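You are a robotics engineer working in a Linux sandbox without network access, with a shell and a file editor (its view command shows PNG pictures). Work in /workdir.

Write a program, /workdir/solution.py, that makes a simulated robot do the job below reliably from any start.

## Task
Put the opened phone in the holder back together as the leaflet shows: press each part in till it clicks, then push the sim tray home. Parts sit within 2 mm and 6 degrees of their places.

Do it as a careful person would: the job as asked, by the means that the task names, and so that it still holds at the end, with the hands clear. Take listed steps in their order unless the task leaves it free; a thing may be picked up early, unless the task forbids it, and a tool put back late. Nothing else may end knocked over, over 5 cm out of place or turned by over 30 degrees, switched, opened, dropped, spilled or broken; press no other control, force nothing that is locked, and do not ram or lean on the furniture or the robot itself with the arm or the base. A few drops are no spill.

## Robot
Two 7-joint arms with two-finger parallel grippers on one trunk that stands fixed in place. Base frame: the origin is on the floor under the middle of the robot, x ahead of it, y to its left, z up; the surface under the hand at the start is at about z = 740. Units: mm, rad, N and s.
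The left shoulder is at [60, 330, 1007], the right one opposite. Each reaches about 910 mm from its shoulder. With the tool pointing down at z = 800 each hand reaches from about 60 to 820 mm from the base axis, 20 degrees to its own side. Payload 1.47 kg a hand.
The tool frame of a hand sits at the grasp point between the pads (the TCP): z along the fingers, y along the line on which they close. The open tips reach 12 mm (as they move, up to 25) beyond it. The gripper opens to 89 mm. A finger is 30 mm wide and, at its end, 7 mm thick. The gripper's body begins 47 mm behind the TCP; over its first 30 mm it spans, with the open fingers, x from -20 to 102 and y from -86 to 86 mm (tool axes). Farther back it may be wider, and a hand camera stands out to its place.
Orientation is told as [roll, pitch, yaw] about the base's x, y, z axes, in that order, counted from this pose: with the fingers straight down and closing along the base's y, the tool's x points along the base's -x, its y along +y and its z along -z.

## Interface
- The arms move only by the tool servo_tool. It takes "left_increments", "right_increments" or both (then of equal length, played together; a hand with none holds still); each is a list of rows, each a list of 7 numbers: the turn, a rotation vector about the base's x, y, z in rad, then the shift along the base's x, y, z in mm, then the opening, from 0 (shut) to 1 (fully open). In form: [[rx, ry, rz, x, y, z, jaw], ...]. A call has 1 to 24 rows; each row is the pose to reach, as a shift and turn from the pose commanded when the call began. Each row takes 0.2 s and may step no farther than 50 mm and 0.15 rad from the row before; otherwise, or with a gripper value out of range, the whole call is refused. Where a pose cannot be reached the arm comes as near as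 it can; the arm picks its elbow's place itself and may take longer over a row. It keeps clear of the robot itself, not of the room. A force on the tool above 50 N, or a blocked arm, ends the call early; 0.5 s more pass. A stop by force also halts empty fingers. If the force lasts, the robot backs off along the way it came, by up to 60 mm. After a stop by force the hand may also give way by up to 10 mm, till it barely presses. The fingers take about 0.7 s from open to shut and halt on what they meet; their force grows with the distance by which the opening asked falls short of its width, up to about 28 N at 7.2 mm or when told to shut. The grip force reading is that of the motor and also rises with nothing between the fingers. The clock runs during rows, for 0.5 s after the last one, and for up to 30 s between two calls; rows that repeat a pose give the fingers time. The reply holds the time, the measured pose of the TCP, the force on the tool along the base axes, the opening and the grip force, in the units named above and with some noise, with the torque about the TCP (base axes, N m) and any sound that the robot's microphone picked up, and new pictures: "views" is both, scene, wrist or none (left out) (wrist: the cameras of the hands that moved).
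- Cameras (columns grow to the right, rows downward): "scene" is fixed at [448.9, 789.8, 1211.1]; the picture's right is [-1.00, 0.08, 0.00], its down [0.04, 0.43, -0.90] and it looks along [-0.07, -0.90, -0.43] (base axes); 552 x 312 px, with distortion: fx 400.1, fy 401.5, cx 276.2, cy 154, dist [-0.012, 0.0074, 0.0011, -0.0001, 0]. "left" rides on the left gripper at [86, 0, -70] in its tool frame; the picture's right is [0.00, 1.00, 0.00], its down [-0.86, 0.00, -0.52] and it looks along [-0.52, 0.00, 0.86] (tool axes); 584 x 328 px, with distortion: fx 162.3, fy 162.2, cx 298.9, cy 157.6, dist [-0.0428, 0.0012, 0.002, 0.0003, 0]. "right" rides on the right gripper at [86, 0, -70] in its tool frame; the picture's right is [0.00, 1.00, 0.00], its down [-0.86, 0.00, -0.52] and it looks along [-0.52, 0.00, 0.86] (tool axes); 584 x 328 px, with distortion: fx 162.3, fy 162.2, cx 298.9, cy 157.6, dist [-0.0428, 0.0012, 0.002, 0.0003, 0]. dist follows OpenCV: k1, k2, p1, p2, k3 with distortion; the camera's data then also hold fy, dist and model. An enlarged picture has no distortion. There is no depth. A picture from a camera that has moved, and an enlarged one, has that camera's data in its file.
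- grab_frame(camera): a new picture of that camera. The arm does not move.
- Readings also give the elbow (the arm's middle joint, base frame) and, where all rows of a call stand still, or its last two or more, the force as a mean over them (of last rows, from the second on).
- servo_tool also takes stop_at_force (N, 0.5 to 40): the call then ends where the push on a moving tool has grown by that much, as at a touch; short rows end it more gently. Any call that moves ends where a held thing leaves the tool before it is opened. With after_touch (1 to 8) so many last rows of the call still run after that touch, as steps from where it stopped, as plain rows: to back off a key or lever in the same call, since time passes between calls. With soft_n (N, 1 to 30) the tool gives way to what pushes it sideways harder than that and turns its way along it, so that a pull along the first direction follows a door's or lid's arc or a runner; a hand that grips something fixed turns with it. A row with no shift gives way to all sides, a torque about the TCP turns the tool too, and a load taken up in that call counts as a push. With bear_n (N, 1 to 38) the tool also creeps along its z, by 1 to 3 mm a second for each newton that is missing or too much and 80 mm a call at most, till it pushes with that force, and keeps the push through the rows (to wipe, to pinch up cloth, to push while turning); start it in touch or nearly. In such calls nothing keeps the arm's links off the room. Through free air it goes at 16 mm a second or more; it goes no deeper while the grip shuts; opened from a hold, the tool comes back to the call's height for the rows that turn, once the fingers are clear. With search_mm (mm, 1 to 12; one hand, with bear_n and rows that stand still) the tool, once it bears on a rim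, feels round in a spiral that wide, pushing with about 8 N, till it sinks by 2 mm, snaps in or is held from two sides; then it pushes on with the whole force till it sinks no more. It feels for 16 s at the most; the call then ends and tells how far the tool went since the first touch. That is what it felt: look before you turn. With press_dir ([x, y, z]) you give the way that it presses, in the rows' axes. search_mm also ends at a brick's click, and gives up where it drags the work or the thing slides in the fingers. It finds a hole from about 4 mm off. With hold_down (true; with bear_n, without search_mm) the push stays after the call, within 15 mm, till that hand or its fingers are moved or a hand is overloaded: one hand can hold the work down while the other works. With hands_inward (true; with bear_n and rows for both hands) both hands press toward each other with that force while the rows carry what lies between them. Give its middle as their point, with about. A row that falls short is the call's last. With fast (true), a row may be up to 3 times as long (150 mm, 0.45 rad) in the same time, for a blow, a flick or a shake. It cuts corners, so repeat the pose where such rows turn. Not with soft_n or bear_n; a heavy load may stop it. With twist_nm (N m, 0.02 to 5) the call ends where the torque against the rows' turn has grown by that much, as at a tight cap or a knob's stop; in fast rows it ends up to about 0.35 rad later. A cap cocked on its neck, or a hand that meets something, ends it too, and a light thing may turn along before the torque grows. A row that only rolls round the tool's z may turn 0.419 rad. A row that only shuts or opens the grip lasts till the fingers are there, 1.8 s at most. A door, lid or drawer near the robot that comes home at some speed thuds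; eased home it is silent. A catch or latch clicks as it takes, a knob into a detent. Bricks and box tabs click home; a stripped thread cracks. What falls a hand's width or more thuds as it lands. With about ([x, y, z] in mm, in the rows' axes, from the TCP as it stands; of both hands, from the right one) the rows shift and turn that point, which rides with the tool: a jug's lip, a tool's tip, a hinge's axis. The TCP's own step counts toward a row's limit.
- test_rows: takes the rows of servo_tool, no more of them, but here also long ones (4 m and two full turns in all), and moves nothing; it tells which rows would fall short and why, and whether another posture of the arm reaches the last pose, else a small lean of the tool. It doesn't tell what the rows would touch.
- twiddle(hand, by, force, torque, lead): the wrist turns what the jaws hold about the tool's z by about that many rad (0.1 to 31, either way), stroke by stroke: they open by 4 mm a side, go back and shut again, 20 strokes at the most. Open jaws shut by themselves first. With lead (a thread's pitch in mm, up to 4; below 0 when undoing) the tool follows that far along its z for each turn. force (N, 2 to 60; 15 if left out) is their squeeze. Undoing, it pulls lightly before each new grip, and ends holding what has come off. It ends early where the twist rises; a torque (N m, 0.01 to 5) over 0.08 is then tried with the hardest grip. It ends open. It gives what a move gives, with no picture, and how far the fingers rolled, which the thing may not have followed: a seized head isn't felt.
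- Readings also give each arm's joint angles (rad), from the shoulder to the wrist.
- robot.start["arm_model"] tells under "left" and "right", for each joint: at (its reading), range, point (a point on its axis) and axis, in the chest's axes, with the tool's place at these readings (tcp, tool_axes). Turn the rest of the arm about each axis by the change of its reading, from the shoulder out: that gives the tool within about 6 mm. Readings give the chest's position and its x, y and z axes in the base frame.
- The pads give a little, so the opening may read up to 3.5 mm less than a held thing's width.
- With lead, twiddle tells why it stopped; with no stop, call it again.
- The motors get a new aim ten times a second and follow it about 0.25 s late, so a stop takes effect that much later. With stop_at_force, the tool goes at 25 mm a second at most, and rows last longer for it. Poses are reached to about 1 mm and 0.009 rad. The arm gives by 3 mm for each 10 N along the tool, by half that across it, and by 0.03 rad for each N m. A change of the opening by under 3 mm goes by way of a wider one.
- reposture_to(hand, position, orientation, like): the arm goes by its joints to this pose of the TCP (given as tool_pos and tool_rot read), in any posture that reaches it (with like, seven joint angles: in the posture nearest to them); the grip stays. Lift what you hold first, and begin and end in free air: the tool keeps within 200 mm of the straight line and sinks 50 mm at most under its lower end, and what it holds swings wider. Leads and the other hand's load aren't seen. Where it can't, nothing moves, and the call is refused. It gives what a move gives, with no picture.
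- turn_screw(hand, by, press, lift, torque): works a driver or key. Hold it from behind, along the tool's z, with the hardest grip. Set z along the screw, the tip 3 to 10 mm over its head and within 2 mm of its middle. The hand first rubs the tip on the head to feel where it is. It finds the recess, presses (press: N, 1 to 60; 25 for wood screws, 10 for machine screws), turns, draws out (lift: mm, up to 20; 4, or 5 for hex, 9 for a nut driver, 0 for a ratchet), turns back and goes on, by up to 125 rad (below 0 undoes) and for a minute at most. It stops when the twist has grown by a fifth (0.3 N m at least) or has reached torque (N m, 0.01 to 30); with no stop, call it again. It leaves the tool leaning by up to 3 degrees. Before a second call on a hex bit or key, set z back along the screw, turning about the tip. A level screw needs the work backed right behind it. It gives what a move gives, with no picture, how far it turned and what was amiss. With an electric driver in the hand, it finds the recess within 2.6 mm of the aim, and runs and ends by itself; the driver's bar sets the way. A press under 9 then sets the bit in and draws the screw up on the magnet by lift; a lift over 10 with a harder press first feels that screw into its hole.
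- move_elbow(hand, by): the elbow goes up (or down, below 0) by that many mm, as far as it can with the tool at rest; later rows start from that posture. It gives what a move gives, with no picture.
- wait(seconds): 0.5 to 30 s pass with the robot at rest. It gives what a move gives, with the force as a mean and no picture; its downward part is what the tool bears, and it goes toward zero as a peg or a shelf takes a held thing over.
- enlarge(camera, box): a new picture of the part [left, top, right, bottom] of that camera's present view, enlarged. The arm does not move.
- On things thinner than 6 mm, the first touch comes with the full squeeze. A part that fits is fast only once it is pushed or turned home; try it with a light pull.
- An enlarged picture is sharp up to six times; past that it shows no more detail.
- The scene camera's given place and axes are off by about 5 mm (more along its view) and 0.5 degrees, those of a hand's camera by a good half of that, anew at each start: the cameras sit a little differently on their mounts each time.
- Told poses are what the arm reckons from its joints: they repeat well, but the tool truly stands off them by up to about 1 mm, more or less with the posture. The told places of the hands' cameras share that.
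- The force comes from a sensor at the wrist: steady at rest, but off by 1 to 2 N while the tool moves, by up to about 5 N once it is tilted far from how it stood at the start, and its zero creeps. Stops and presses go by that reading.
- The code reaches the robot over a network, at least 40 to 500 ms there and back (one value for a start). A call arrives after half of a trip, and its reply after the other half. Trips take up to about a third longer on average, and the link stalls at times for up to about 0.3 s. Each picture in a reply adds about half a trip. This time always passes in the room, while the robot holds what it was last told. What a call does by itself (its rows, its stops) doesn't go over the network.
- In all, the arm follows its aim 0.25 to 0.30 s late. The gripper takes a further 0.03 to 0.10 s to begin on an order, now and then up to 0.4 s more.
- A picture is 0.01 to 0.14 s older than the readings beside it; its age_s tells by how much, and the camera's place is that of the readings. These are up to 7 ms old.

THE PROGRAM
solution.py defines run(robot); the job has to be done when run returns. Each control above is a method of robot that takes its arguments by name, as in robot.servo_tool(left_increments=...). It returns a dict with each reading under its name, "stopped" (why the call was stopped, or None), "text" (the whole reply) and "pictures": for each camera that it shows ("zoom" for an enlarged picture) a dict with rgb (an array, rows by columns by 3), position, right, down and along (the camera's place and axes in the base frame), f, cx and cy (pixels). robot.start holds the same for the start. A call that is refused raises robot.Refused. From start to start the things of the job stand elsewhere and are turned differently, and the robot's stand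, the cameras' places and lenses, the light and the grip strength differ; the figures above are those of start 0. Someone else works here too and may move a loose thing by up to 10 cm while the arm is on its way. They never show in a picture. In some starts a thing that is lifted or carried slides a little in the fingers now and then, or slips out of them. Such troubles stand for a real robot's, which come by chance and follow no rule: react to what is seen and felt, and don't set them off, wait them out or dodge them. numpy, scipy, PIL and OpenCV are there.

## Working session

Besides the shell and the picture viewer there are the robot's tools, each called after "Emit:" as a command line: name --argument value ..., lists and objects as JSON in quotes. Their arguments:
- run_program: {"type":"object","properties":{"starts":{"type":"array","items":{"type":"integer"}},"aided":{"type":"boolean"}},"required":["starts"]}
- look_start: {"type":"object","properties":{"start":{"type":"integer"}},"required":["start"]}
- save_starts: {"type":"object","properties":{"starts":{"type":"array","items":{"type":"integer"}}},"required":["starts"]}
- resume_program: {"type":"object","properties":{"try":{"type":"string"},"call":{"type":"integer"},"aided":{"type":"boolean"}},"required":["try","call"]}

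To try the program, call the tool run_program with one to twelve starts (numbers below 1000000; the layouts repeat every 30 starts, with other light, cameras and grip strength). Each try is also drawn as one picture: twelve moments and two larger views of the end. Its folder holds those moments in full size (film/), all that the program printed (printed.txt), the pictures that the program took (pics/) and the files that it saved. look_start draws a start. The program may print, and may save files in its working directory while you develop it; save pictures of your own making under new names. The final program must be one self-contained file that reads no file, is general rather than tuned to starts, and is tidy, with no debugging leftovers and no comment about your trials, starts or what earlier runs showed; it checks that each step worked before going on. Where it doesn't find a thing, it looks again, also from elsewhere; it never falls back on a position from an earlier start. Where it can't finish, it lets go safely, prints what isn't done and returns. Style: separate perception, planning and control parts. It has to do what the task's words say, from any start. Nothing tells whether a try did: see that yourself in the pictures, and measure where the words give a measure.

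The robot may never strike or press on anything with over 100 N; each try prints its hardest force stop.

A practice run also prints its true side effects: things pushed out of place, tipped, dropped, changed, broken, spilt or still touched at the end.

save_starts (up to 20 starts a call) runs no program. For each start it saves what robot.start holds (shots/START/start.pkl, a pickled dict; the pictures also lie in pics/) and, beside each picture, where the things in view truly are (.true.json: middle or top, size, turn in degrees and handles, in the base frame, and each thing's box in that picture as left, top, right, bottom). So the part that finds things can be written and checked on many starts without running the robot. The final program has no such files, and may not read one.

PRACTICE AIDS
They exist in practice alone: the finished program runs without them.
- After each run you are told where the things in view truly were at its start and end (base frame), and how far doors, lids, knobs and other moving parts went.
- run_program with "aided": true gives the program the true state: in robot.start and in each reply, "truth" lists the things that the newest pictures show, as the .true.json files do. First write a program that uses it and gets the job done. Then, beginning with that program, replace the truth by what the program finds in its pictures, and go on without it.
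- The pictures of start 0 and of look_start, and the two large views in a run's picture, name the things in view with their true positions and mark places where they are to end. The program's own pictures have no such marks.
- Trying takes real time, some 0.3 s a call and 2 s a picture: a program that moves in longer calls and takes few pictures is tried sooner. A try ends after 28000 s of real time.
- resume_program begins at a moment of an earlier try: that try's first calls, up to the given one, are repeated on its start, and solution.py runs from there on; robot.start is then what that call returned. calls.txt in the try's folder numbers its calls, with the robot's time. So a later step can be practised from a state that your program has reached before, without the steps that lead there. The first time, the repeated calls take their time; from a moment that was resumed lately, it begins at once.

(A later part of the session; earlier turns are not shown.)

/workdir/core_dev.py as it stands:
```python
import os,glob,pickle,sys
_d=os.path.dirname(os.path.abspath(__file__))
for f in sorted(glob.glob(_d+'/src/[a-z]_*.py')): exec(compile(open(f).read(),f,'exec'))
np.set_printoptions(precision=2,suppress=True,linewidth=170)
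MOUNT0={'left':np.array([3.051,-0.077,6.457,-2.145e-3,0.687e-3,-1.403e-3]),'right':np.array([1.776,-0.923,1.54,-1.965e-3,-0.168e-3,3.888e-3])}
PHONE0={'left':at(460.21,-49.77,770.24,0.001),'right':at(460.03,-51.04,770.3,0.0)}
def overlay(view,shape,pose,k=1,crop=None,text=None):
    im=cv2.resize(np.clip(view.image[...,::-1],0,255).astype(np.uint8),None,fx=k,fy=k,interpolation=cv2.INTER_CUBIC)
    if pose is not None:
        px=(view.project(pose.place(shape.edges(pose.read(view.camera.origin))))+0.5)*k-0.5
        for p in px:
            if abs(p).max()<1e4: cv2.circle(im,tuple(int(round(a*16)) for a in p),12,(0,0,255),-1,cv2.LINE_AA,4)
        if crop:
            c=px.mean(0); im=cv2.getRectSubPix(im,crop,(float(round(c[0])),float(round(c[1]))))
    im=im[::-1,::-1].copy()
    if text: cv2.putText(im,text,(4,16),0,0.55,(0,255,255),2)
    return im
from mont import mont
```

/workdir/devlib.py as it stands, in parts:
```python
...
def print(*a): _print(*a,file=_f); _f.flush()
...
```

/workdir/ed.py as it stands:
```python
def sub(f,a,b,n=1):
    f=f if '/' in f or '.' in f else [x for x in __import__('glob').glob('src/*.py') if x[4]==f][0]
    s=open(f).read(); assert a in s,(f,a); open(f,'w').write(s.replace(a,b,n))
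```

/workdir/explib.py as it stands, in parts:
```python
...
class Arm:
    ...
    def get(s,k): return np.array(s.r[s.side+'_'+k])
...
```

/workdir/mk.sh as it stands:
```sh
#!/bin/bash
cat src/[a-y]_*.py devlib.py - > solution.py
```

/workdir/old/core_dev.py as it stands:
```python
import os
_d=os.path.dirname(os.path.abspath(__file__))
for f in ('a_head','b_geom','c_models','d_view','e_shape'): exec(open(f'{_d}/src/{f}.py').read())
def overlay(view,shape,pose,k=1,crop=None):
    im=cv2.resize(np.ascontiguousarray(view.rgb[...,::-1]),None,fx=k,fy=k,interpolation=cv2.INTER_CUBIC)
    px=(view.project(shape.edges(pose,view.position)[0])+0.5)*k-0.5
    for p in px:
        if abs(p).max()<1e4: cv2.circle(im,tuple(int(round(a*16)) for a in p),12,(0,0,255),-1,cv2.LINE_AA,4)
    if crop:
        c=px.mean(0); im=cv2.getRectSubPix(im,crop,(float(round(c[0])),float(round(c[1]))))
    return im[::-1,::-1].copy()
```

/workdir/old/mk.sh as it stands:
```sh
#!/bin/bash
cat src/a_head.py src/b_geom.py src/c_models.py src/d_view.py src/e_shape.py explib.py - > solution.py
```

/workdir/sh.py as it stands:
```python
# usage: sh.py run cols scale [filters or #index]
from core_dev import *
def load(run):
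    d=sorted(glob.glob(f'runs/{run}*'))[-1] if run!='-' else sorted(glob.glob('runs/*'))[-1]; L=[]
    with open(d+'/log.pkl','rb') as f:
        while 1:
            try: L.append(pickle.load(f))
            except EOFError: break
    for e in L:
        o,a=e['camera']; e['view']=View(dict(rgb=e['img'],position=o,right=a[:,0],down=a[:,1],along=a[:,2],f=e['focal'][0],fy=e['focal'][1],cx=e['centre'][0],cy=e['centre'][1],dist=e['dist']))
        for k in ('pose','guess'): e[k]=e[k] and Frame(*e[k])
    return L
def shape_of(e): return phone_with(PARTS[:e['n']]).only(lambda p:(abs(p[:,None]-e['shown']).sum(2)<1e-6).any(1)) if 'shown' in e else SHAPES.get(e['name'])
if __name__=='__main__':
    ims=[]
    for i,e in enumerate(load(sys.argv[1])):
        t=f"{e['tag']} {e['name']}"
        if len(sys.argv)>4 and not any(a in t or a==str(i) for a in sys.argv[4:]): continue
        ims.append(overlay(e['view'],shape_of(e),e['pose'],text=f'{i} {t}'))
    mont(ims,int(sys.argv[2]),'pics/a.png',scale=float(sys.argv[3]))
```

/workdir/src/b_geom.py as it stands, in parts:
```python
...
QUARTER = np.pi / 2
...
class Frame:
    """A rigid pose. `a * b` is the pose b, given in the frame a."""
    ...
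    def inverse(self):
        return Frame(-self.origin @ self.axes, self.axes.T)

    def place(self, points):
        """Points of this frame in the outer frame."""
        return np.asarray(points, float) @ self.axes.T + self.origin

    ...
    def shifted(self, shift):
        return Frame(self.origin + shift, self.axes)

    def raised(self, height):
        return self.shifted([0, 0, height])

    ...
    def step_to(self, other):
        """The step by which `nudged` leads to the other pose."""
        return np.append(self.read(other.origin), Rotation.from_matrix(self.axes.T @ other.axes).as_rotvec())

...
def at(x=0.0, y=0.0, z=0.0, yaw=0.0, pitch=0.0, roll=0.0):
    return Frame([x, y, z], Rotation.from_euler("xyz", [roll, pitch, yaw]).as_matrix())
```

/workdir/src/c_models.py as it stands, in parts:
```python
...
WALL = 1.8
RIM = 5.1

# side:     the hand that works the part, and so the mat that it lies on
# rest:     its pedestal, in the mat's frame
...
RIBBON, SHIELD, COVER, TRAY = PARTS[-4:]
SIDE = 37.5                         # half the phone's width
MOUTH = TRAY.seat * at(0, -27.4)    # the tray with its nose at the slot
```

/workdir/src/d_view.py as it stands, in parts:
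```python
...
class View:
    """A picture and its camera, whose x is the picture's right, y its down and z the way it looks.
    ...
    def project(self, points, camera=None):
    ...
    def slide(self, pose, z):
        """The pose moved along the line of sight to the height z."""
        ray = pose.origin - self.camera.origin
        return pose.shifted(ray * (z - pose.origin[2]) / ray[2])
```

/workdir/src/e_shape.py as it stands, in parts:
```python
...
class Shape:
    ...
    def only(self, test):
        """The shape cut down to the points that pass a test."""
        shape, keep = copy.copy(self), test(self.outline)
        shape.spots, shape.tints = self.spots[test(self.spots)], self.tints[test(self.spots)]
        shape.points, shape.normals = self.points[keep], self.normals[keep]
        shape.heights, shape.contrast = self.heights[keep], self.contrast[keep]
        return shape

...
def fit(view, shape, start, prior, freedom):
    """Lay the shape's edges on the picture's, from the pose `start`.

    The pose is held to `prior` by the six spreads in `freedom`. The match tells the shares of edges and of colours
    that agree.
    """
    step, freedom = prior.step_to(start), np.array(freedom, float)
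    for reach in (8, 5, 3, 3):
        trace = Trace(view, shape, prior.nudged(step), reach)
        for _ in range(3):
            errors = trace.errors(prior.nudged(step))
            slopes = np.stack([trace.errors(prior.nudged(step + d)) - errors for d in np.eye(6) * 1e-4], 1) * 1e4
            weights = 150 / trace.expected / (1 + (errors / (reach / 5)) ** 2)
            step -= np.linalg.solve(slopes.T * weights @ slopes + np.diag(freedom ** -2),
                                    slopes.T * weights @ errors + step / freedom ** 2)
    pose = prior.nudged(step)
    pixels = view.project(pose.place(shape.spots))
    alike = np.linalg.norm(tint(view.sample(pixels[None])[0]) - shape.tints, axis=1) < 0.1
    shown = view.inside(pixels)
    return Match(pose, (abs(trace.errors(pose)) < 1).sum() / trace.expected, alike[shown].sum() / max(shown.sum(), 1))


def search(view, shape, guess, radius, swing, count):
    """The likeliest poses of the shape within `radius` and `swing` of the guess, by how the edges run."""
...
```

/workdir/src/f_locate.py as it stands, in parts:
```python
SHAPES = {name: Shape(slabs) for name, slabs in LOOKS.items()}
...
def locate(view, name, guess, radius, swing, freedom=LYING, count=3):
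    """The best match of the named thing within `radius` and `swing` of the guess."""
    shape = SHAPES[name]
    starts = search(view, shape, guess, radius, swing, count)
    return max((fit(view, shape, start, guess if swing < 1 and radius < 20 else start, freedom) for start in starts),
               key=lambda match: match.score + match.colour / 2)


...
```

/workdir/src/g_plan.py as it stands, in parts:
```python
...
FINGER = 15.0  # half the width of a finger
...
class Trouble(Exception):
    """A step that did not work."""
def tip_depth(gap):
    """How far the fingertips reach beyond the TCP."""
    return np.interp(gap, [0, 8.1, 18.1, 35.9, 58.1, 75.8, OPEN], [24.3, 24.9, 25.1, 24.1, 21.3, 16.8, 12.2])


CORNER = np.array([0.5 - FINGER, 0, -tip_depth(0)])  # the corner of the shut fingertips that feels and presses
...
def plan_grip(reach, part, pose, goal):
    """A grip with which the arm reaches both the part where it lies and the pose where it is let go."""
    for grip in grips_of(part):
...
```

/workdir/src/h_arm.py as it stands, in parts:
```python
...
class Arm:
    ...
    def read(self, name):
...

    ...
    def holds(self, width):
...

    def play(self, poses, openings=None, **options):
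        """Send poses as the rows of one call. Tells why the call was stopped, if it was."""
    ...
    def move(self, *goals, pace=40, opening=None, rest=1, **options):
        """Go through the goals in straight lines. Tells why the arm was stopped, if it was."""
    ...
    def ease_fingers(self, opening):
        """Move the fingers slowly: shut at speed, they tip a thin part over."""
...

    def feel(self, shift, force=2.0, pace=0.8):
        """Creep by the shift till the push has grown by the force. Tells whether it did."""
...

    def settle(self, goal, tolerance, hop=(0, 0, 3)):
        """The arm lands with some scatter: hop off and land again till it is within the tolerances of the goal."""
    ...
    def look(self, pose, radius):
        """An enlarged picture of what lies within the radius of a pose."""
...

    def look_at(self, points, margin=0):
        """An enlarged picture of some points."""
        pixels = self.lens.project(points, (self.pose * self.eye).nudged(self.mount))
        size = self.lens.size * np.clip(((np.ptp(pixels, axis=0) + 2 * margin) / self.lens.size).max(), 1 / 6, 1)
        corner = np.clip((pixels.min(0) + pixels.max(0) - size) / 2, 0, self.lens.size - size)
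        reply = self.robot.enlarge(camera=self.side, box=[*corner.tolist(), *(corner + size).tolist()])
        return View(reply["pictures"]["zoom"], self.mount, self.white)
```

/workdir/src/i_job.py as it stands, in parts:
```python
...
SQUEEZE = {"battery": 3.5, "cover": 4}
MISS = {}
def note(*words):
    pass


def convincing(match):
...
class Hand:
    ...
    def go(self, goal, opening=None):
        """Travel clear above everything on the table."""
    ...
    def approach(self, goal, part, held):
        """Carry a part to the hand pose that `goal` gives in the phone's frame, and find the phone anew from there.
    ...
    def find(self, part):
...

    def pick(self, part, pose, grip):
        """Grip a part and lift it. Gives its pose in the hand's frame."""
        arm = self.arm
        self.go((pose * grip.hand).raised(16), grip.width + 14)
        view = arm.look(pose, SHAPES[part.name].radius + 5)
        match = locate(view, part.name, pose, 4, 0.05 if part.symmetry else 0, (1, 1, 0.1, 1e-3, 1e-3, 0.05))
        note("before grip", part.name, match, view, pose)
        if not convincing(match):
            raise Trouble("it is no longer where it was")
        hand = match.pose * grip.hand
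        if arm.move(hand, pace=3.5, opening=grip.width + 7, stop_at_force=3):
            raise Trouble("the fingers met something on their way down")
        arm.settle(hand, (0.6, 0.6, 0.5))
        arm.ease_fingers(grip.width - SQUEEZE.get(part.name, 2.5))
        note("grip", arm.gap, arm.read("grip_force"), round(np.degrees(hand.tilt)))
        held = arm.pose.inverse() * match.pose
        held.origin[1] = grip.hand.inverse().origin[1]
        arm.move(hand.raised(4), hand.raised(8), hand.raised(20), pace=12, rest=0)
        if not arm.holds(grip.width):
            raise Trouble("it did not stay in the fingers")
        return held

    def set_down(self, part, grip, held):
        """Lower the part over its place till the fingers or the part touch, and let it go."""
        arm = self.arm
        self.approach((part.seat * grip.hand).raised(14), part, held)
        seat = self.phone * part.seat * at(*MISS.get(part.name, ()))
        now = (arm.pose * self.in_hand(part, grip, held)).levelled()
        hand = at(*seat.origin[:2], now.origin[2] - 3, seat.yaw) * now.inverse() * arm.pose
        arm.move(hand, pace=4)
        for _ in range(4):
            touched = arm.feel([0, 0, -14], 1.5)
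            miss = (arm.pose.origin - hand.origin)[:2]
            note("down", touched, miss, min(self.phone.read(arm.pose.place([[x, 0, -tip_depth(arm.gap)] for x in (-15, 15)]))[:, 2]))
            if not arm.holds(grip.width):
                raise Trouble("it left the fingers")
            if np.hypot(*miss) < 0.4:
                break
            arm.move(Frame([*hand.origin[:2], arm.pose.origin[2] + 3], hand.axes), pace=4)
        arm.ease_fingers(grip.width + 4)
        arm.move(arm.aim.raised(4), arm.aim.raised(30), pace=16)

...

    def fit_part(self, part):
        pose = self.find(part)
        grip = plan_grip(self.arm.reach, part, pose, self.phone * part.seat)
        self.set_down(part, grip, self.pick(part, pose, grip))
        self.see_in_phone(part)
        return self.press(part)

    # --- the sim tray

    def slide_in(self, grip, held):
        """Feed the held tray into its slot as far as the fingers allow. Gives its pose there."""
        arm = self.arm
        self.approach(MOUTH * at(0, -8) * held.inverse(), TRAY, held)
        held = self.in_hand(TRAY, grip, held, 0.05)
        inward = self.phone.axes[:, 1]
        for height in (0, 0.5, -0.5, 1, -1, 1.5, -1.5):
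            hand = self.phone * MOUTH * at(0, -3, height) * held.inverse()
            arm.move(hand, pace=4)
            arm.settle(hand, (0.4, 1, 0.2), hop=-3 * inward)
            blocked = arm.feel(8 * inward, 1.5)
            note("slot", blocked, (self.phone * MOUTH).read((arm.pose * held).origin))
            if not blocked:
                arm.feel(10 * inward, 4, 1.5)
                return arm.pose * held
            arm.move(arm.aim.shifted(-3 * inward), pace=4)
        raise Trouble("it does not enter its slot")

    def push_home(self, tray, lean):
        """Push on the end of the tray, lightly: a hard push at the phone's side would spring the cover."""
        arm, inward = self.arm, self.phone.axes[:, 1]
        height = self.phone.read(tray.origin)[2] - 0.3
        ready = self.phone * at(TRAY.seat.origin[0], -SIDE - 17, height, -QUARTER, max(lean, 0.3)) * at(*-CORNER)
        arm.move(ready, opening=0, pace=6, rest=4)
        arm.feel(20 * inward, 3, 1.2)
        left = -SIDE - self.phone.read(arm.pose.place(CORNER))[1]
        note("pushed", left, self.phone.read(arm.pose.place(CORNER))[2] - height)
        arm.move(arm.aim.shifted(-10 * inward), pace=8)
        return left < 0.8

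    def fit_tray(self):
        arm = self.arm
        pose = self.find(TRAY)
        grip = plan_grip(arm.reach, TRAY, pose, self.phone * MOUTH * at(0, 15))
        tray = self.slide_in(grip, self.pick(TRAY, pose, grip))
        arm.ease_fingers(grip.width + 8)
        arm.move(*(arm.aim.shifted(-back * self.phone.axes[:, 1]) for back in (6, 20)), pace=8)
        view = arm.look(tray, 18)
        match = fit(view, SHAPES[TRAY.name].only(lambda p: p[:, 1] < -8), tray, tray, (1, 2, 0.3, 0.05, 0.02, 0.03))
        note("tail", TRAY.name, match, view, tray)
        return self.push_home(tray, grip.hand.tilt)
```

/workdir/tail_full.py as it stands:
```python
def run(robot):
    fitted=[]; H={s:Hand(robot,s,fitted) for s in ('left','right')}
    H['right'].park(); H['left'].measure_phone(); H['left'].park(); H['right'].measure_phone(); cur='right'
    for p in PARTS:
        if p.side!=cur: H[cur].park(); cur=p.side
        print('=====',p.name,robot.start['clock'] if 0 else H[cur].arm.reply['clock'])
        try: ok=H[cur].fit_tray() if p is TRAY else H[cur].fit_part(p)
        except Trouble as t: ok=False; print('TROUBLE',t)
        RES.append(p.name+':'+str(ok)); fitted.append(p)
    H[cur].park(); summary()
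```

Emit:
run_program --starts '[6]' --aided true

```text
start 6: the program ran to its end; ended at 612 s after 346 calls; force stops 0; side effects: none; picture: runs/027_start6/film.png
truly, at the start (base frame, mm): loaded sim tray middle [417.0, -297.0, 755.0], turned -58.0 degrees; green main board middle [640.0, 216.0, 755.0], turned -86.0 degrees; large silver camera middle [645.0, 146.0, 757.0], turned -86.0 degrees; small gold camera middle [650.0, 92.0, 756.0], turned -86.0 degrees; black earpiece middle [590.0, 87.0, 756.0], turned -86.0 degrees; blue charging board middle [520.0, 207.0, 756.0], turned -86.0 degrees; grey loudspeaker middle [526.0, 137.0, 756.0], turned -86.0 degrees; silver phone battery middle [543.0, -223.0, 756.0], turned -58.0 degrees; orange ribbon link middle [582.0, 192.0, 754.0], turned 4.0 degrees; black board shield middle [468.0, -270.0, 755.0], turned -58.0 degrees; teal back cover middle [557.0, -356.0, 759.0], turned -58.0 degrees; opened teal phone middle [510.0, -50.0, 772.0], turned -90.0 degrees; blue large parts mat middle [530.0, -312.0, 750.0], turned -58.0 degrees; blue small parts mat middle [584.0, 157.0, 747.0], turned -86.0 degrees
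truly, at the end (base frame, mm): loaded sim tray middle [561.0, -106.0, 750.0], turned -103.0 degrees; green main board middle [557.0, -59.0, 773.0], turned -90.0 degrees; blue charging board middle [444.0, -45.0, 772.0], turned -89.0 degrees; grey loudspeaker middle [444.0, -73.0, 772.0], turned -90.0 degrees; silver phone battery middle [497.0, -50.0, 772.0], turned -90.0 degrees; orange ribbon link middle [496.0, -45.0, 774.0], turned -91.0 degrees; black board shield middle [557.0, -60.0, 775.0], turned -89.0 degrees; teal back cover middle [510.0, -50.0, 775.0], turned -90.0 degrees; blue large parts mat middle [530.0, -312.0, 750.0], turned -58.0 degrees; blue small parts mat middle [584.0, 157.0, 747.0], turned -86.0 degrees; opened teal phone middle [510.0, -50.0, 772.0], turned -90.0 degrees
FAILED ['sim tray:False']
```

```bash
cd /workdir && grep -v "^inspect\|^before\|^survey\|^felt\|^grip" $(ls -d runs/* | tail -1)/notes.txt | cut -c1-110
```

```text
phone [510.7  -49.43 770.41  -0.  ] [-6.01 -0.21 -0.61  0.94  4.47 -2.57] 1.00
phone [511.29 -50.04 770.12  -0.3 ] [ 2.83 -2.46  1.28 -2.57 -2.91  2.67] 1.00
===== main board 36.0
approach main board 0 [ 0.3  0.3 -0.1 -0.  -0.   0. ] s1.00 c1.00 [0.83 0.74] #2
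in hand main board [ 0.6 -0.1  0.6 -0.  -1.2 -0.5] s0.92 c0.83 #3
down True [-0.09 -0.18] 4.08
in phone main board [-0.7 -0.2  1.4 -0.3 -0.1 -0.2] s0.84 c0.80 #4
   ! heard: snap 
press 3 0.24 1
===== large camera 115.2
approach large camera 0 [-0.1 -0.6  0.   0.  -0.  -0.1] s0.95 c0.93 [0.49 0.71] #7
in hand large camera [ 1.3 -0.  -0.4  0.4 -1.3 -0.1] s0.80 c1.00 #8
down True [-0.06 -0.09] 5.49
in phone large camera [ 0.5  0.6  1.1  0.2 -0.6 -1.6] s1.00 c1.00 #9
   ! heard: snap 
press 3 0.45 1
===== small camera 150.2
approach small camera 0 [-0.1  0.3 -0.1  0.  -0.   0.1] s0.97 c0.94 [0.45 0.66] #12
in hand small camera [ 0.8  0.4 -0.6 -0.2 -0.3 -0.1] s0.79 c0.92 #13
down True [0.19 0.03] 5.60
in phone small camera [ 0.4 -0.3  1.2 -0.3 -0.2 -1.3] s0.99 c0.94 #14
   ! heard: snap 
press 3 0.56 1
===== earpiece 183.8
approach earpiece 0 [ 0.2 -0.3 -0.1 -0.1 -0.2  0.1] s0.95 c0.96 [0.65 0.79] #17
in hand earpiece [ 0.2  1.3 -0.   3.3  0.5  0.2] s0.84 c0.93 #18
down True [0.14 0.06] 5.44
in phone earpiece [-0.3  0.4  1.2  0.  -3.7  2. ] s0.86 c0.96 #19
   ! heard: snap 
press 3 0.53 1
===== vibration motor 222.0
approach vibration motor 0 [ 0.2 -0.   0.4  0.1 -0.2  0.1] s0.81 c0.98 [0.57 0.39] #22
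in hand vibration motor [  0.4   1.    0.1   1.8 -10.4   0. ] s0.72 c0.72 #23
down True [0.05 0.29] 5.21
in phone vibration motor [-0.9  0.3  1.   0.2 -0.1  2.8] s0.90 c0.85 #24
   ! heard: snap 
press 3 0.03 1
===== charging board 260.6
approach charging board 0 [-0.3  0.5 -0.   0.  -0.2 -0.1] s0.80 c0.98 [0.51 0.45] #27
in hand charging board [ 0.3 -0.1  0.5  0.4  1.3  0.2] s0.80 c0.47 #28
down True [-0.26  0.12] 5.22
in phone charging board [ 0.2  0.4  1.1 -2.2  2.   1.4] s0.72 c0.66 #29
   ! heard: snap 
press 3 -0.46 1
===== loudspeaker 309.8
approach loudspeaker 0 [-0.   0.   0.1  0.  -0.2 -0. ] s0.80 c0.97 [0.5  0.51] #32
in hand loudspeaker [-0.1 -0.   0.4 -0.6 -2.4  0. ] s0.91 c1.00 #33
down True [-0.11 -0.  ] 5.23
in phone loudspeaker [-0.4  0.4  1.   0.1  0.2 -0.2] s0.90 c1.00 #34
   ! heard: snap 
press 3 0.35 1
===== battery 69.6
approach battery 0 [-0.2  0.5 -0.2 -0.   0.   0.2] s0.63 c0.79 [-0.27  0.61] #37
in hand battery [ 0.4 -0.1 -0.3 -0.   0.2 -0.1] s0.92 c0.97 #38
down True [0.22 0.15] 5.34
in phone battery [ 0.8 -0.2  0.6 -0.2  1.3 -0.2] s0.92 c0.99 #39
   ! heard: snap 
press 3 0.41 1
===== ribbon 353.0
approach ribbon 0 [ 0.  -0.3 -0.4 -0.   0.   0.1] s0.73 c0.93 [0.74 0.54] #42
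in hand ribbon [-0.1  0.4 -0.   0.7  0.1  0.3] s0.85 c0.85 #43
down True [ 0.21 -0.01] 4.55
in phone ribbon [ 0.1  0.1  1.1  0.7 -0.3 -1.6] s0.90 c0.99 #44
   ! heard: snap 
press 3 0.62 1
===== shield 394.9
approach shield 30 [ 0.3 -0.1 -0.2 -0.  -0.1 -0. ] s0.72 c0.85 [-0.44  0.82] #47
in hand shield [ 0.4  0.  -0.6 -0.  -0.3 -0.2] s0.84 c1.00 #48
down True [-0.37  0.57] 6.25
down True [-0.17 -0.23] 6.48
in phone shield [-0.1  0.1  1.4  0.1  0.2  0.5] s0.92 c1.00 #49
   ! heard: snap 
press 3 0.67 1
===== cover 483.5
approach cover 60 [ 0.1 -0.2 -0.2  0.  -0.1 -0.3] s0.64 c0.68 [-0.65  0.81] #52
in hand cover [ 0.  -0.  -0.4 -1.  -0.  -0.7] s0.94 c0.92 #53
down True [-0.04 -0.46] 4.68
down True [-0.14 -0.26] 4.88
in phone cover [-0.5  0.1  1.  -0.1  0.   0.1] s1.00 c0.91 #54
   ! heard: snap 
press 3 0.82 1
===== sim tray 526.5
approach sim tray 0 [ 0.6  0.3 -0.5  0.1  0.   0.1] s0.96 c0.94 [-0.4  0.7] #57
in hand sim tray [  1.6  -1.5   0.   -0.  -11.1  -1. ] s0.84 c1.00 #58
slot True [ 0.66 -1.49 -0.14]
slot True [-0.14 -1.31  0.04]
slot True [-0.37  2.2  -0.26]
slot True [ 0.29 -1.29  1.24]
slot True [-0.32  1.78 -0.46]
slot True [ 0.14 -1.39  0.64]
slot True [-0.11 -1.42 -1.26]
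TROUBLE it does not enter its slot
```

```bash
cd /workdir
grep -A4 "= sim" runs/027_start6/notes.txt | cut -c1-110; python3 sh.py 027 3 1.0 55 56 58
```

```text
===== sim tray 526.5
inspect sim tray [ 1.3  0.6 -0.  -0.  -0.   0.2] s0.95 c1.00 #55
felt 15.06 seen 14.86
before grip sim tray [ 0.3 -0.1  0.   0.  -0.  -0.1] s0.99 c1.00 #56
grip 14.70 6.6 0
```

View /workdir/pics/a.png

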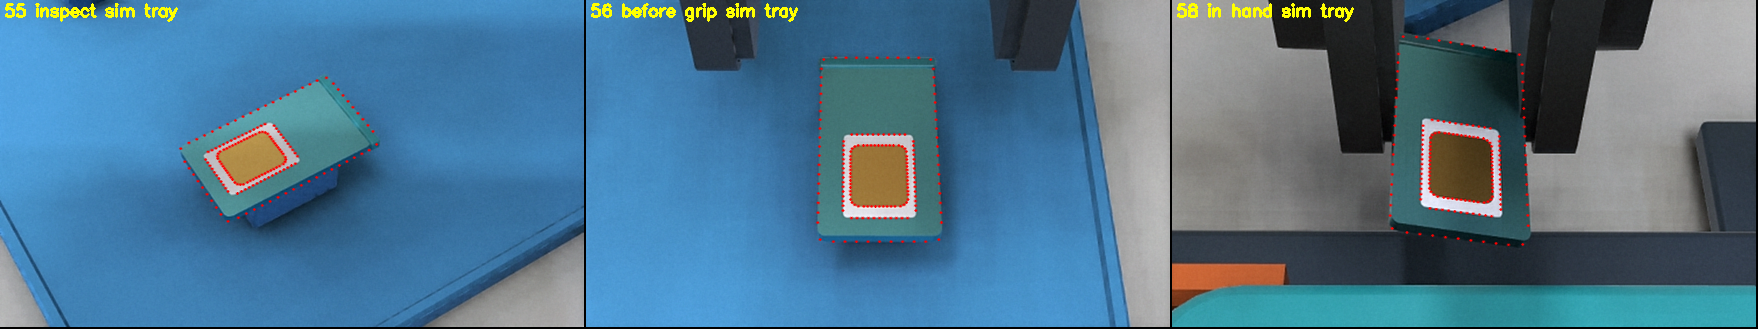

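```bash
cd /workdir && python3 - <<'E'
import sys; sys.argv=['']
from sh import *
S=SHAPES['sim tray']
for run,idx in (('027',(55,56,58)),('026',(55,56,58)),('023',(0,1,2)),('021',(0,1,2))):
  L=load(run)
  for i in idx:
    e=L[i]; v=e['view']; g=e['guess']
    m=fit(v,S,e['pose'],g,(3,3,3,.2,.3,.05))
    print(run,i,e['tag'],v.project(g.origin),v.project(e['pose'].origin),g.step_to(m.pose)*[1,1,1,57.3,57.3,57.3],round(m.score,2))
E
```

```text
027 55 inspect [296.84 173.28] [304.18 177.39] [ 1.39  0.48 -0.18 -0.27 -0.33  0.06] 0.95
027 56 before grip [289.21 178.16] [291.24 178.57] [ 0.27  0.04  0.15  0.19 -0.06 -0.09] 0.99
027 58 in hand [282.24 176.82] [296.59 187.19] [  1.75  -0.18   1.65   1.02 -12.99  -0.65] 0.9
026 55 inspect [285.51 172.81] [290.44 175.28] [ 1.26  0.53 -0.9   0.04 -0.65  0.08] 0.98
026 56 before grip [298.66 170.32] [305.41 172.17] [ 0.83 -0.07  0.33  0.15  0.24  0.09] 0.98
026 58 in hand [298.18 169.24] [294.27 167.21] [-0.46  0.77  0.62  0.02  1.79 -0.35] 0.95
023 0 inspect [289.4  171.64] [298.4  176.82] [ 0.96  1.12  0.71  0.08 -0.59  0.17] 0.96
023 1 before grip [288.8  168.74] [283.54 169.58] [-0.66  0.52  1.05  0.18 -0.16 -0.25] 0.99
023 2 in hand [287.01 167.74] [285.18 169.7 ] [-0.24  0.59  1.12  0.    2.63  0.03] 0.91
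021 0 inspect [289.56 172.46] [298.58 177.68] [ 1.01  1.11  0.65  0.16 -0.6   0.35] 0.96
021 1 before grip [288.46 167.65] [283.67 169.29] [-0.61  0.4   1.07  0.17 -0.08 -0.33] 0.98
021 2 in hand [287.15 168.03] [283.69 175.87] [-0.42  0.43  2.08 -0.42 13.09  0.24] 0.92
```

```bash
cd /workdir && python3 - <<'E'
import sys; sys.argv=['']
from sh import *
L=load('027')
for i,e in enumerate(L):
    if 'hand' in e:
        h=Frame(*e['hand']); c=h.inverse()*e['view'].camera
        print(i,e['name'][:8],c.origin,Rotation.from_matrix(c.axes).as_rotvec()*1e3,'held',e['held'][0], 'next cam',L[i+1]['view'].camera.origin-e['view'].camera.origin)
E
```

```text
2 main boa [-86.55  -6.49  70.69] [1912.25 1919.06  537.79] held [ -0.2    0.   -21.23] next cam [0.1 0.1 0.1]
7 large ca [-86.74  -5.87  70.84] [1912.47 1918.15  538.69] held [ -0.59   0.   -23.52] next cam [-0.1 -0.2 -0. ]
12 small ca [-86.66  -5.62  70.78] [1914.48 1918.89  536.29] held [ -0.01   0.   -23.24] next cam [0.1 0.1 0. ]
17 earpiece [-86.6   -6.08  70.52] [1911.43 1918.89  536.19] held [ -0.4    0.   -23.13] next cam [-0.  -0.   0.1]
22 vibratio [-86.49  -6.24  70.93] [1911.   1920.05  535.32] held [  0.29   0.   -22.96] next cam [0.  0.1 0. ]
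27 charging [-86.55  -6.37  70.59] [1911.14 1920.22  536.66] held [ -0.26   0.   -21.8 ] next cam [ 0.   0.1 -0. ]
32 loudspea [-86.76  -5.53  70.8 ] [1912.7  1917.31  535.84] held [  0.01   0.   -24.11] next cam [0.1 0.1 0. ]
37 battery [-86.85   2.57  68.29] [1917.98 1908.23  534.6 ] held [  0.33   0.   -20.71] next cam [-0.  -0.1  0. ]
42 ribbon [-86.75  -5.77  70.58] [1913.57 1919.48  537.73] held [ -0.43   0.   -20.63] next cam [0.1 0.1 0. ]
47 shield [-87.     2.7   68.51] [1916.42 1908.52  534.62] held [ -4.43   0.   -19.55] next cam [-0.4 30.  -7.7]
52 cover [-86.8    2.84  68.21] [1917.66 1907.12  533.64] held [ -0.11   0.   -16.16] next cam [ -0.4  59.8 -15.4]
57 sim tray [-87.48   4.02  68.48] [1917.39 1907.38  532.43] held [-18.06   0.   -18.56] next cam [ 0.2 -0.2  0.2]
```

```bash
cd /workdir && python3 - <<'E'
from ed import sub
sub('h','''        reply = self.robot.enlarge(camera=self.side, box=[*corner.tolist(), *(corner + size).tolist()])
        return View(reply["pictures"]["zoom"], self.mount, self.white)
''','''        for _ in range(3):
            reply = self.robot.enlarge(camera=self.side, box=[*corner.tolist(), *(corner + size).tolist()])
            view = View(reply["pictures"]["zoom"], self.mount, self.white)
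            if np.linalg.norm((self.pose * self.eye).origin - view.told.origin) < 0.8:
                break
            note("   unsteady", (self.pose * self.eye).origin - view.told.origin)
            self.play([self.aim] * 3)
        return view
''')
s=open('src/i_job.py').read()
i=s.index('    # --- the sim tray')
s=s[:i]+'''    # --- the sim tray

    def see_tray(self, guess, sag):
        view = self.arm.look(guess, 18)
        match = locate(view, TRAY.name, guess, 4, 0, (2, 2, sag, 0.1, 0.2, 0.05))
        note("tray", TRAY.name, match, view, guess)
        if match.score < 0.5:
            raise Trouble("it is not to be seen between the fingers")
        return view, match.pose

    def grip_tray(self, pose, grip):
        """Grip the tray again and again till it stays flat. Gives its pose in the hand's frame, and how far off the
        camera is when it judges the tray's distance by its size."""
        arm = self.arm
        pose = self.reach_for(TRAY, pose, grip)
        for _ in range(4):
            arm.ease_fingers(grip.width - 2.5)
            view, seen = self.see_tray(pose, 3)
            if seen.tilt < 0.05:
                break
            arm.ease_fingers(grip.width + 5)
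        else:
            raise Trouble("it tips over in the fingers")
        flat = view.slide(seen, pose.origin[2])
        held = arm.pose.inverse() * flat
        offset = (flat.origin - seen.origin) @ arm.pose.axes
        self.lift(grip)
        return held, offset

    def feel_cover(self, grip):
        """The height of the phone's floor, by a touch on the cover with the tips that reach below the held tray."""
        arm = self.arm
        tips = [[x, 0, -tip_depth(grip.width)] for x in (-FINGER, FINGER)]
        hand = self.phone * at(TRAY.seat.origin[0]) * grip.hand
        top = self.phone.origin[2] + COVER_TOP
        hand = hand.raised(top - hand.place(tips)[:, 2].min())
        self.go(hand.raised(9))
        arm.move(hand.raised(4), pace=4, stop_at_force=4)
        if not arm.feel([0, 0, -8]):
            raise Trouble("the fingers did not feel the cover")
        return arm.pose.place(tips)[:, 2].min() - COVER_TOP

    def slide_in(self, grip, held, offset):
        """Feed the held tray into its slot as far as the fingers allow. Gives its pose there."""
        arm = self.arm
        floor = self.feel_cover(grip)
        self.approach(MOUTH * at(0, -8) * held.inverse(), TRAY, held)
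        note("floor felt - seen", floor - self.phone.origin[2])
        self.phone = at(*self.phone.origin[:2], floor, self.phone.yaw)
        seen = self.see_tray(arm.pose * held.shifted(-offset), 1)[1]
        held = (arm.pose.inverse() * seen).shifted(offset)
        mouth, inward = self.phone * MOUTH, self.phone.axes[:, 1]

        def feed(distance, force):
            arm.feel(distance * inward, force)
            note("slot", mouth.read((arm.pose * held).origin), arm.read("wrist_force"))
            return mouth.read((arm.pose * held).origin)[1]

        for height in (0, 0.4, -0.4, 0.8, -0.8, 1.2, -1.2, 1.7, -1.7):
            hand = mouth * at(0, -4, height) * held.inverse()
            arm.move(hand, pace=4)
            arm.settle(hand, (0.35, 1, 0.2), hop=-3 * inward)
            depth = feed(11, 1.5)
            for _ in range(2):
                if 1.2 < depth < 5:  # caught on the edge of the floor inside
                    arm.move(arm.aim.shifted(-0.7 * inward).raised(0.35))
                    depth = feed(5, 3)
            if depth > 5 and feed(15.5 - depth, 4) > 12:
                return arm.pose * held
            arm.move(arm.aim.shifted(-(mouth.read((arm.pose * held).origin)[1] + 4) * inward), pace=3)
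            if not arm.holds(grip.width):
                raise Trouble("it left the fingers")
        raise Trouble("it does not enter its slot")

    def push_home(self, tray, lean):
        """Push on the end of the tray, lightly: a hard push at the phone's side would spring the cover."""
        arm, inward = self.arm, self.phone.axes[:, 1]
        height = self.phone.read(tray.origin)[2] - 0.3
        ready = self.phone * at(TRAY.seat.origin[0], -SIDE - 19, height, -QUARTER, max(lean, 0.3)) * at(*-CORNER)
        arm.move(ready, opening=0, pace=6, rest=4)
        arm.feel(22 * inward, 3, 1.2)
        left = -SIDE - self.phone.read(arm.pose.place(CORNER))[1]
        note("pushed", left, self.phone.read(arm.pose.place(CORNER))[2] - height)
        arm.move(arm.aim.shifted(-10 * inward), pace=8)
        return left < 0.8

    def fit_tray(self):
        arm = self.arm
        pose = self.find(TRAY)
        grip = plan_grip(arm.reach, TRAY, pose, self.phone * MOUTH * at(0, 15))
        tray = self.slide_in(grip, *self.grip_tray(pose, grip))
        arm.ease_fingers(grip.width + 8)
        arm.move(*(arm.aim.shifted(-back * self.phone.axes[:, 1]) for back in (6, 20)), pace=8)
        view = arm.look(tray, 18)
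        match = fit(view, SHAPES[TRAY.name].only(lambda p: p[:, 1] < -8), tray, tray, (1, 2, 0.3, 0.05, 0.02, 0.03))
        note("tail", TRAY.name, match, view, tray)
        return self.push_home(tray, grip.hand.tilt)
'''
i=s.index('    def pick('); j=s.index('    def set_down(')
s=s[:i]+'''    def reach_for(self, part, pose, grip):
        """Lower the open fingers round a part, after a last look at it. Gives its pose."""
        arm = self.arm
        self.go((pose * grip.hand).raised(16 - min(part.hold[2] + 3, 0)), grip.width + 14)
        view = arm.look(pose, SHAPES[part.name].radius + 5)
        match = locate(view, part.name, pose, 4, 0.05 if part.symmetry else 0, (1, 1, 0.02, 1e-3, 1e-3, 0.05))
        note("before grip", part.name, match, view, pose)
        if not convincing(match):
            raise Trouble("it is no longer where it was")
        hand = match.pose * grip.hand
        if arm.move(hand, pace=3.5, opening=grip.width + 7, stop_at_force=3):
            raise Trouble("the fingers met something on their way down")
        arm.settle(hand, (0.6, 0.6, 0.5))
        return match.pose

    def lift(self, grip):
        arm = self.arm
        note("grip", arm.gap, arm.read("grip_force"), round(np.degrees(grip.hand.tilt)))
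        arm.move(*(arm.aim.raised(up) for up in (4, 8, 20)), pace=12, rest=0)
        if not arm.holds(grip.width):
            raise Trouble("it did not stay in the fingers")

    def pick(self, part, pose, grip):
        """Grip a part and lift it. Gives its pose in the hand's frame."""
        pose = self.reach_for(part, pose, grip)
        self.arm.ease_fingers(grip.width - SQUEEZE.get(part.name, 2.5))
        held = self.arm.pose.inverse() * pose
        held.origin[1] = grip.hand.inverse().origin[1]
        self.lift(grip)
        return held

'''+s[j:]
open('src/i_job.py','w').write(s)
sub('c','RIM = 5.1\n','RIM = 5.1\nCOVER_TOP = 6.8\n')
E
./mk.sh < tail_full.py; cat > st.py <<'E'
import sys,glob,re
# compact per-run digest of notes
for d in sorted(glob.glob('runs/*'))[-int(sys.argv[1]):]:
    print('##',d); part=''
    for l in open(d+'/notes.txt'):
        l=l.strip()
        if l.startswith('====='): part=l[6:].rsplit(' ',1)[0]; continue
        m=re.search(r'\[([^\]]*)\] s([\d.]+) c([\d.]+)',l); show=False
        if m:
            v=[float(x) for x in m[1].split()]; s,c=float(m[2]),float(m[3])
            show=s<.62 or c<.5 and not l.startswith('in hand')
            if l.startswith('in phone'): show|=max(abs(v[0]),abs(v[1]))>1.2 or abs(v[5])>3 and 'motor' not in l or max(abs(v[3]),abs(v[4]))>4
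            if l.startswith('in hand'): show|=max(map(abs,v[:3]))>1.8 or abs(v[5])>3
            if l.startswith('approach'): show|=max(map(abs,v[:3]))>1.8
            if l.startswith(('inspect','before')): show|=max(map(abs,v[:2]))>4
        if l.startswith(('TROUBLE','unsteady','slot','floor','pushed','tail','tray','RETRY','*')) or l.startswith('!') and l!='! heard: snap' or l.startswith('press') and not l.startswith('press 3'): show=True
        if show: print('  ',part[:9],'|',re.sub(r' +',' ',l)[:120])
E
```

```text
(no output)
```

Emit:
run_program --starts '[6,12,1,27,8,15]' --aided true

```text
start 6: the program ran to its end; ended at 654 s after 373 calls; force stops 0; side effects: none; picture: runs/028_start6/film.png
truly, at the start (base frame, mm): loaded sim tray middle [417.0, -297.0, 755.0], turned -58.0 degrees; green main board middle [640.0, 216.0, 755.0], turned -86.0 degrees; large silver camera middle [645.0, 146.0, 757.0], turned -86.0 degrees; small gold camera middle [650.0, 92.0, 756.0], turned -86.0 degrees; black earpiece middle [590.0, 87.0, 756.0], turned -86.0 degrees; blue charging board middle [520.0, 207.0, 756.0], turned -86.0 degrees; grey loudspeaker middle [526.0, 137.0, 756.0], turned -86.0 degrees; silver phone battery middle [543.0, -223.0, 756.0], turned -58.0 degrees; orange ribbon link middle [582.0, 192.0, 754.0], turned 4.0 degrees; black board shield middle [468.0, -270.0, 755.0], turned -58.0 degrees; teal back cover middle [557.0, -356.0, 759.0], turned -58.0 degrees; opened teal phone middle [510.0, -50.0, 772.0], turned -90.0 degrees; blue large parts mat middle [530.0, -312.0, 750.0], turned -58.0 degrees; blue small parts mat middle [584.0, 157.0, 747.0], turned -86.0 degrees
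truly, at the end (base frame, mm): loaded sim tray middle [558.0, -73.0, 771.0], turned -90.0 degrees; green main board middle [558.0, -59.0, 773.0], turned -90.0 degrees; blue charging board middle [445.0, -45.0, 772.0], turned -90.0 degrees; grey loudspeaker middle [445.0, -73.0, 772.0], turned -90.0 degrees; silver phone battery middle [498.0, -50.0, 772.0], turned -90.0 degrees; orange ribbon link middle [497.0, -45.0, 774.0], turned -91.0 degrees; black board shield middle [557.0, -60.0, 775.0], turned -89.0 degrees; teal back cover middle [510.0, -50.0, 775.0], turned -90.0 degrees; blue large parts mat middle [530.0, -312.0, 750.0], turned -58.0 degrees; blue small parts mat middle [584.0, 157.0, 747.0], turned -86.0 degrees; opened teal phone middle [510.0, -50.0, 772.0], turned -90.0 degrees
FAILED ['cover:False']

start 12: the program ran to its end; ended at 597 s after 344 calls; force stops 0; side effects: none; picture: runs/028_start12/film.png
truly, at the start (base frame, mm): loaded sim tray middle [592.0, -266.0, 755.0], turned -85.0 degrees; green main board middle [762.0, 177.0, 755.0], turned -112.0 degrees; large silver camera middle [737.0, 112.0, 757.0], turned -112.0 degrees; small gold camera middle [716.0, 61.0, 756.0], turned -112.0 degrees; blue charging board middle [651.0, 222.0, 756.0], turned -112.0 degrees; grey loudspeaker middle [625.0, 156.0, 756.0], turned -112.0 degrees; silver phone battery middle [738.0, -258.0, 756.0], turned -85.0 degrees; orange ribbon link middle [699.0, 181.0, 754.0], turned -22.0 degrees; black board shield middle [651.0, -265.0, 755.0], turned -85.0 degrees; teal back cover middle [690.0, -382.0, 759.0], turned -85.0 degrees; opened teal phone middle [660.0, -100.0, 772.0], turned -90.0 degrees; blue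 small parts mat middle [686.0, 148.0, 747.0], turned -112.0 degrees; blue large parts mat middle [686.0, -330.0, 750.0], turned -85.0 degrees
truly, at the end (base frame, mm): loaded sim tray middle [707.0, -155.0, 750.0], turned -93.0 degrees; green main board middle [742.0, 71.0, 745.0], turned -101.0 degrees; large silver camera middle [723.0, 46.0, 747.0], turned -48.0 degrees; small gold camera middle [698.0, 101.0, 746.0], turned -108.0 degrees; blue charging board middle [564.0, 17.0, 742.0], turned -159.0 degrees; grey loudspeaker middle [601.0, -4.0, 742.0], turned -90.0 degrees; silver phone battery middle [649.0, -216.0, 747.0], turned -74.0 degrees; orange ribbon link middle [646.0, 29.0, 741.0], turned -114.0 degrees; black board shield middle [652.0, -275.0, 755.0], turned -87.0 degrees; teal back cover middle [658.0, -219.0, 754.0], turned -97.0 degrees; blue large parts mat middle [686.0, -330.0, 750.0], turned -85.0 degrees
FAILED ['main board:False', 'large camera:False', 'small camera:False', 'earpiece:False', 'vibration motor:False', 'charging board:False', 'loudspeaker:False', 'battery:False', 'ribbon:False', 'shield:False', 'cover:False', 'sim tray:False']

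start 1: the program ran to its end; ended at 723 s after 377 calls; force stops 0; side effects: none; picture: runs/028_start1/film.png
truly, at the start (base frame, mm): loaded sim tray middle [466.0, -288.0, 755.0], turned -70.0 degrees; green main board middle [587.0, 188.0, 755.0], turned -86.0 degrees; large silver camera middle [592.0, 118.0, 757.0], turned -86.0 degrees; small gold camera middle [595.0, 63.0, 756.0], turned -86.0 degrees; black earpiece middle [536.0, 59.0, 756.0], turned -86.0 degrees; blue charging board middle [468.0, 180.0, 756.0], turned -86.0 degrees; grey loudspeaker middle [472.0, 110.0, 756.0], turned -86.0 degrees; silver phone battery middle [605.0, -242.0, 756.0], turned -70.0 degrees; orange ribbon link middle [529.0, 164.0, 754.0], turned 4.0 degrees; black board shield middle [522.0, -272.0, 755.0], turned -70.0 degrees; teal back cover middle [591.0, -375.0, 759.0], turned -70.0 degrees; blue large parts mat middle [574.0, -326.0, 750.0], turned -70.0 degrees; opened teal phone middle [610.0, -100.0, 772.0], turned -90.0 degrees; blue small parts mat middle [531.0, 129.0, 747.0], turned -86.0 degrees
truly, at the end (base frame, mm): loaded sim tray middle [657.0, -123.0, 771.0], turned -90.0 degrees; green main board middle [657.0, -110.0, 773.0], turned -89.0 degrees; large silver camera middle [676.0, -74.0, 773.0], turned -91.0 degrees; blue charging board middle [544.0, -95.0, 772.0], turned -90.0 degrees; grey loudspeaker middle [544.0, -123.0, 772.0], turned -90.0 degrees; silver phone battery middle [597.0, -100.0, 772.0], turned -90.0 degrees; orange ribbon link middle [597.0, -95.0, 774.0], turned -86.0 degrees; black board shield middle [657.0, -110.0, 775.0], turned -89.0 degrees; teal back cover middle [610.0, -100.0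, 775.0], turned -90.0 degrees; blue large parts mat middle [574.0, -326.0, 750.0], turned -70.0 degrees; blue small parts mat middle [531.0, 129.0, 747.0], turned -86.0 degrees
FAILED []

start 27: the program ran to its end; ended at 708 s after 390 calls; force stops 0; side effects: none; picture: runs/028_start27/film.png
truly, at the start (base frame, mm): loaded sim tray middle [594.0, -88.0, 755.0], turned -113.0 degrees; green main board middle [756.0, 322.0, 755.0], turned -109.0 degrees; blue charging board middle [643.0, 361.0, 756.0], turned -109.0 degrees; grey loudspeaker middle [620.0, 295.0, 756.0], turned -109.0 degrees; silver phone battery middle [726.0, -150.0, 756.0], turned -113.0 degrees; orange ribbon link middle [693.0, 323.0, 754.0], turned -19.0 degrees; black board shield middle [645.0, -115.0, 755.0], turned -113.0 degrees; teal back cover middle [625.0, -237.0, 759.0], turned -113.0 degrees; opened teal phone middle [660.0, 50.0, 772.0], turned -90.0 degrees; blue small parts mat middle [682.0, 290.0, 747.0], turned -109.0 degrees; blue large parts mat middle [646.0, -189.0, 750.0], turned -113.0 degrees
truly, at the end (base frame, mm): loaded sim tray middle [706.0, 48.0, 779.0], turned -89.0 degrees; green main board middle [707.0, 46.0, 774.0], turned -89.0 degrees; large silver camera middle [740.0, 184.0, 747.0], turned -172.0 degrees; blue charging board middle [595.0, 55.0, 772.0], turned -91.0 degrees; grey loudspeaker middle [595.0, 27.0, 772.0], turned -90.0 degrees; silver phone battery middle [648.0, 50.0, 772.0], turned -90.0 degrees; orange ribbon link middle [647.0, 55.0, 775.0], turned -91.0 degrees; black board shield middle [707.0, 40.0, 776.0], turned -90.0 degrees; teal back cover middle [660.0, 50.0, 776.0], turned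 -90.0 degrees; blue small parts mat middle [682.0, 290.0, 747.0], turned -109.0 degrees; blue large parts mat middle [646.0, -189.0, 750.0], turned -113.0 degrees
FAILED ['main board:False', 'large camera:False', 'small camera:False', 'earpiece:False', 'vibration motor:False', 'ribbon:False', 'shield:False', 'cover:False', 'sim tray:False']

start 8: the program ran to its end; ended at 755 s after 440 calls; force stops 0; side effects: none; picture: runs/028_start8/film.png
truly, at the start (base frame, mm): loaded sim tray middle [538.0, -231.0, 755.0], turned -99.0 degrees; green main board middle [634.0, 193.0, 755.0], turned -116.0 degrees; large silver camera middle [604.0, 130.0, 757.0], turned -116.0 degrees; small gold camera middle [580.0, 80.0, 756.0], turned -116.0 degrees; black earpiece middle [526.0, 106.0, 756.0], turned -116.0 degrees; round vibration motor middle [472.0, 132.0, 756.0], turned -116.0 degrees; blue charging board middle [526.0, 245.0, 756.0], turned -116.0 degrees; grey loudspeaker middle [496.0, 182.0, 756.0], turned -116.0 degrees; silver phone battery middle [681.0, -259.0, 756.0], turned -99.0 degrees; orange ribbon link middle [571.0, 201.0, 754.0], turned -26.0 degrees; black board shield middle [594.0, -245.0, 755.0], turned -99.0 degrees; teal back cover middle [604.0, -368.0, 759.0], turned -99.0 degrees; blue small parts mat middle [556.0, 170.0, 747.0], turned -116.0 degrees; opened teal phone middle [560.0, -50.0, 772.0], turned -90.0 degrees; blue large parts mat middle [613.0, -317.0, 750.0], turned -99.0 degrees
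truly, at the end (base frame, mm): loaded sim tray middle [607.0, -101.0, 755.0], turned -90.0 degrees; green main board middle [612.0, -51.0, 775.0], turned -87.0 degrees; blue charging board middle [494.0, -45.0, 772.0], turned -91.0 degrees; grey loudspeaker middle [494.0, -73.0, 772.0], turned -90.0 degrees; silver phone battery middle [577.0, -120.0, 751.0], turned -91.0 degrees; orange ribbon link middle [546.0, -45.0, 775.0], turned -88.0 degrees; black board shield middle [603.0, -173.0, 741.0], turned -85.0 degrees; teal back cover middle [557.0, -45.0, 778.0], turned -86.0 degrees; blue large parts mat middle [613.0, -317.0, 750.0], turned -99.0 degrees; blue small parts mat middle [556.0, 169.0, 747.0], turned -116.0 degrees
FAILED ['main board:False', 'large camera:False', 'earpiece:False', 'battery:False', 'ribbon:False', 'shield:False', 'cover:False']

start 15: the program ran to its end; ended at 676 s after 380 calls; force stops 0; side effects: none; picture: runs/028_start15/film.png
truly, at the start (base frame, mm): loaded sim tray middle [512.0, -245.0, 755.0], turned -120.0 degrees; green main board middle [563.0, 237.0, 755.0], turned -79.0 degrees; large silver camera middle [576.0, 169.0, 757.0], turned -79.0 degrees; blue charging board middle [445.0, 214.0, 756.0], turned -79.0 degrees; grey loudspeaker middle [459.0, 145.0, 756.0], turned -79.0 degrees; silver phone battery middle [637.0, -321.0, 756.0], turned -120.0 degrees; orange ribbon link middle [508.0, 206.0, 754.0], turned 11.0 degrees; black board shield middle [561.0, -278.0, 755.0], turned -120.0 degrees; teal back cover middle [527.0, -397.0, 759.0], turned -120.0 degrees; blue small parts mat middle [515.0, 172.0, 747.0], turned -79.0 degrees; opened teal phone middle [510.0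, -100.0, 772.0], turned -90.0 degrees
truly, at the end (base frame, mm): loaded sim tray middle [558.0, -123.0, 771.0], turned -90.0 degrees; green main board middle [557.0, -110.0, 773.0], turned -90.0 degrees; blue charging board middle [444.0, -95.0, 772.0], turned -91.0 degrees; grey loudspeaker middle [444.0, -123.0, 772.0], turned -91.0 degrees; silver phone battery middle [497.0, -100.0, 772.0], turned -90.0 degrees; orange ribbon link middle [497.0, -95.0, 774.0], turned -90.0 degrees; black board shield middle [557.0, -110.0, 775.0], turned -90.0 degrees; teal back cover middle [510.0, -100.0, 775.0], turned -90.0 degrees; blue large parts mat middle [553.0, -352.0, 750.0], turned -120.0 degrees; blue small parts mat middle [515.0, 172.0, 747.0], turned -79.0 degrees; opened teal phone middle [510.0, -100.0, 772.0], turned -90.0 degrees
FAILED ['vibration motor:False']
```

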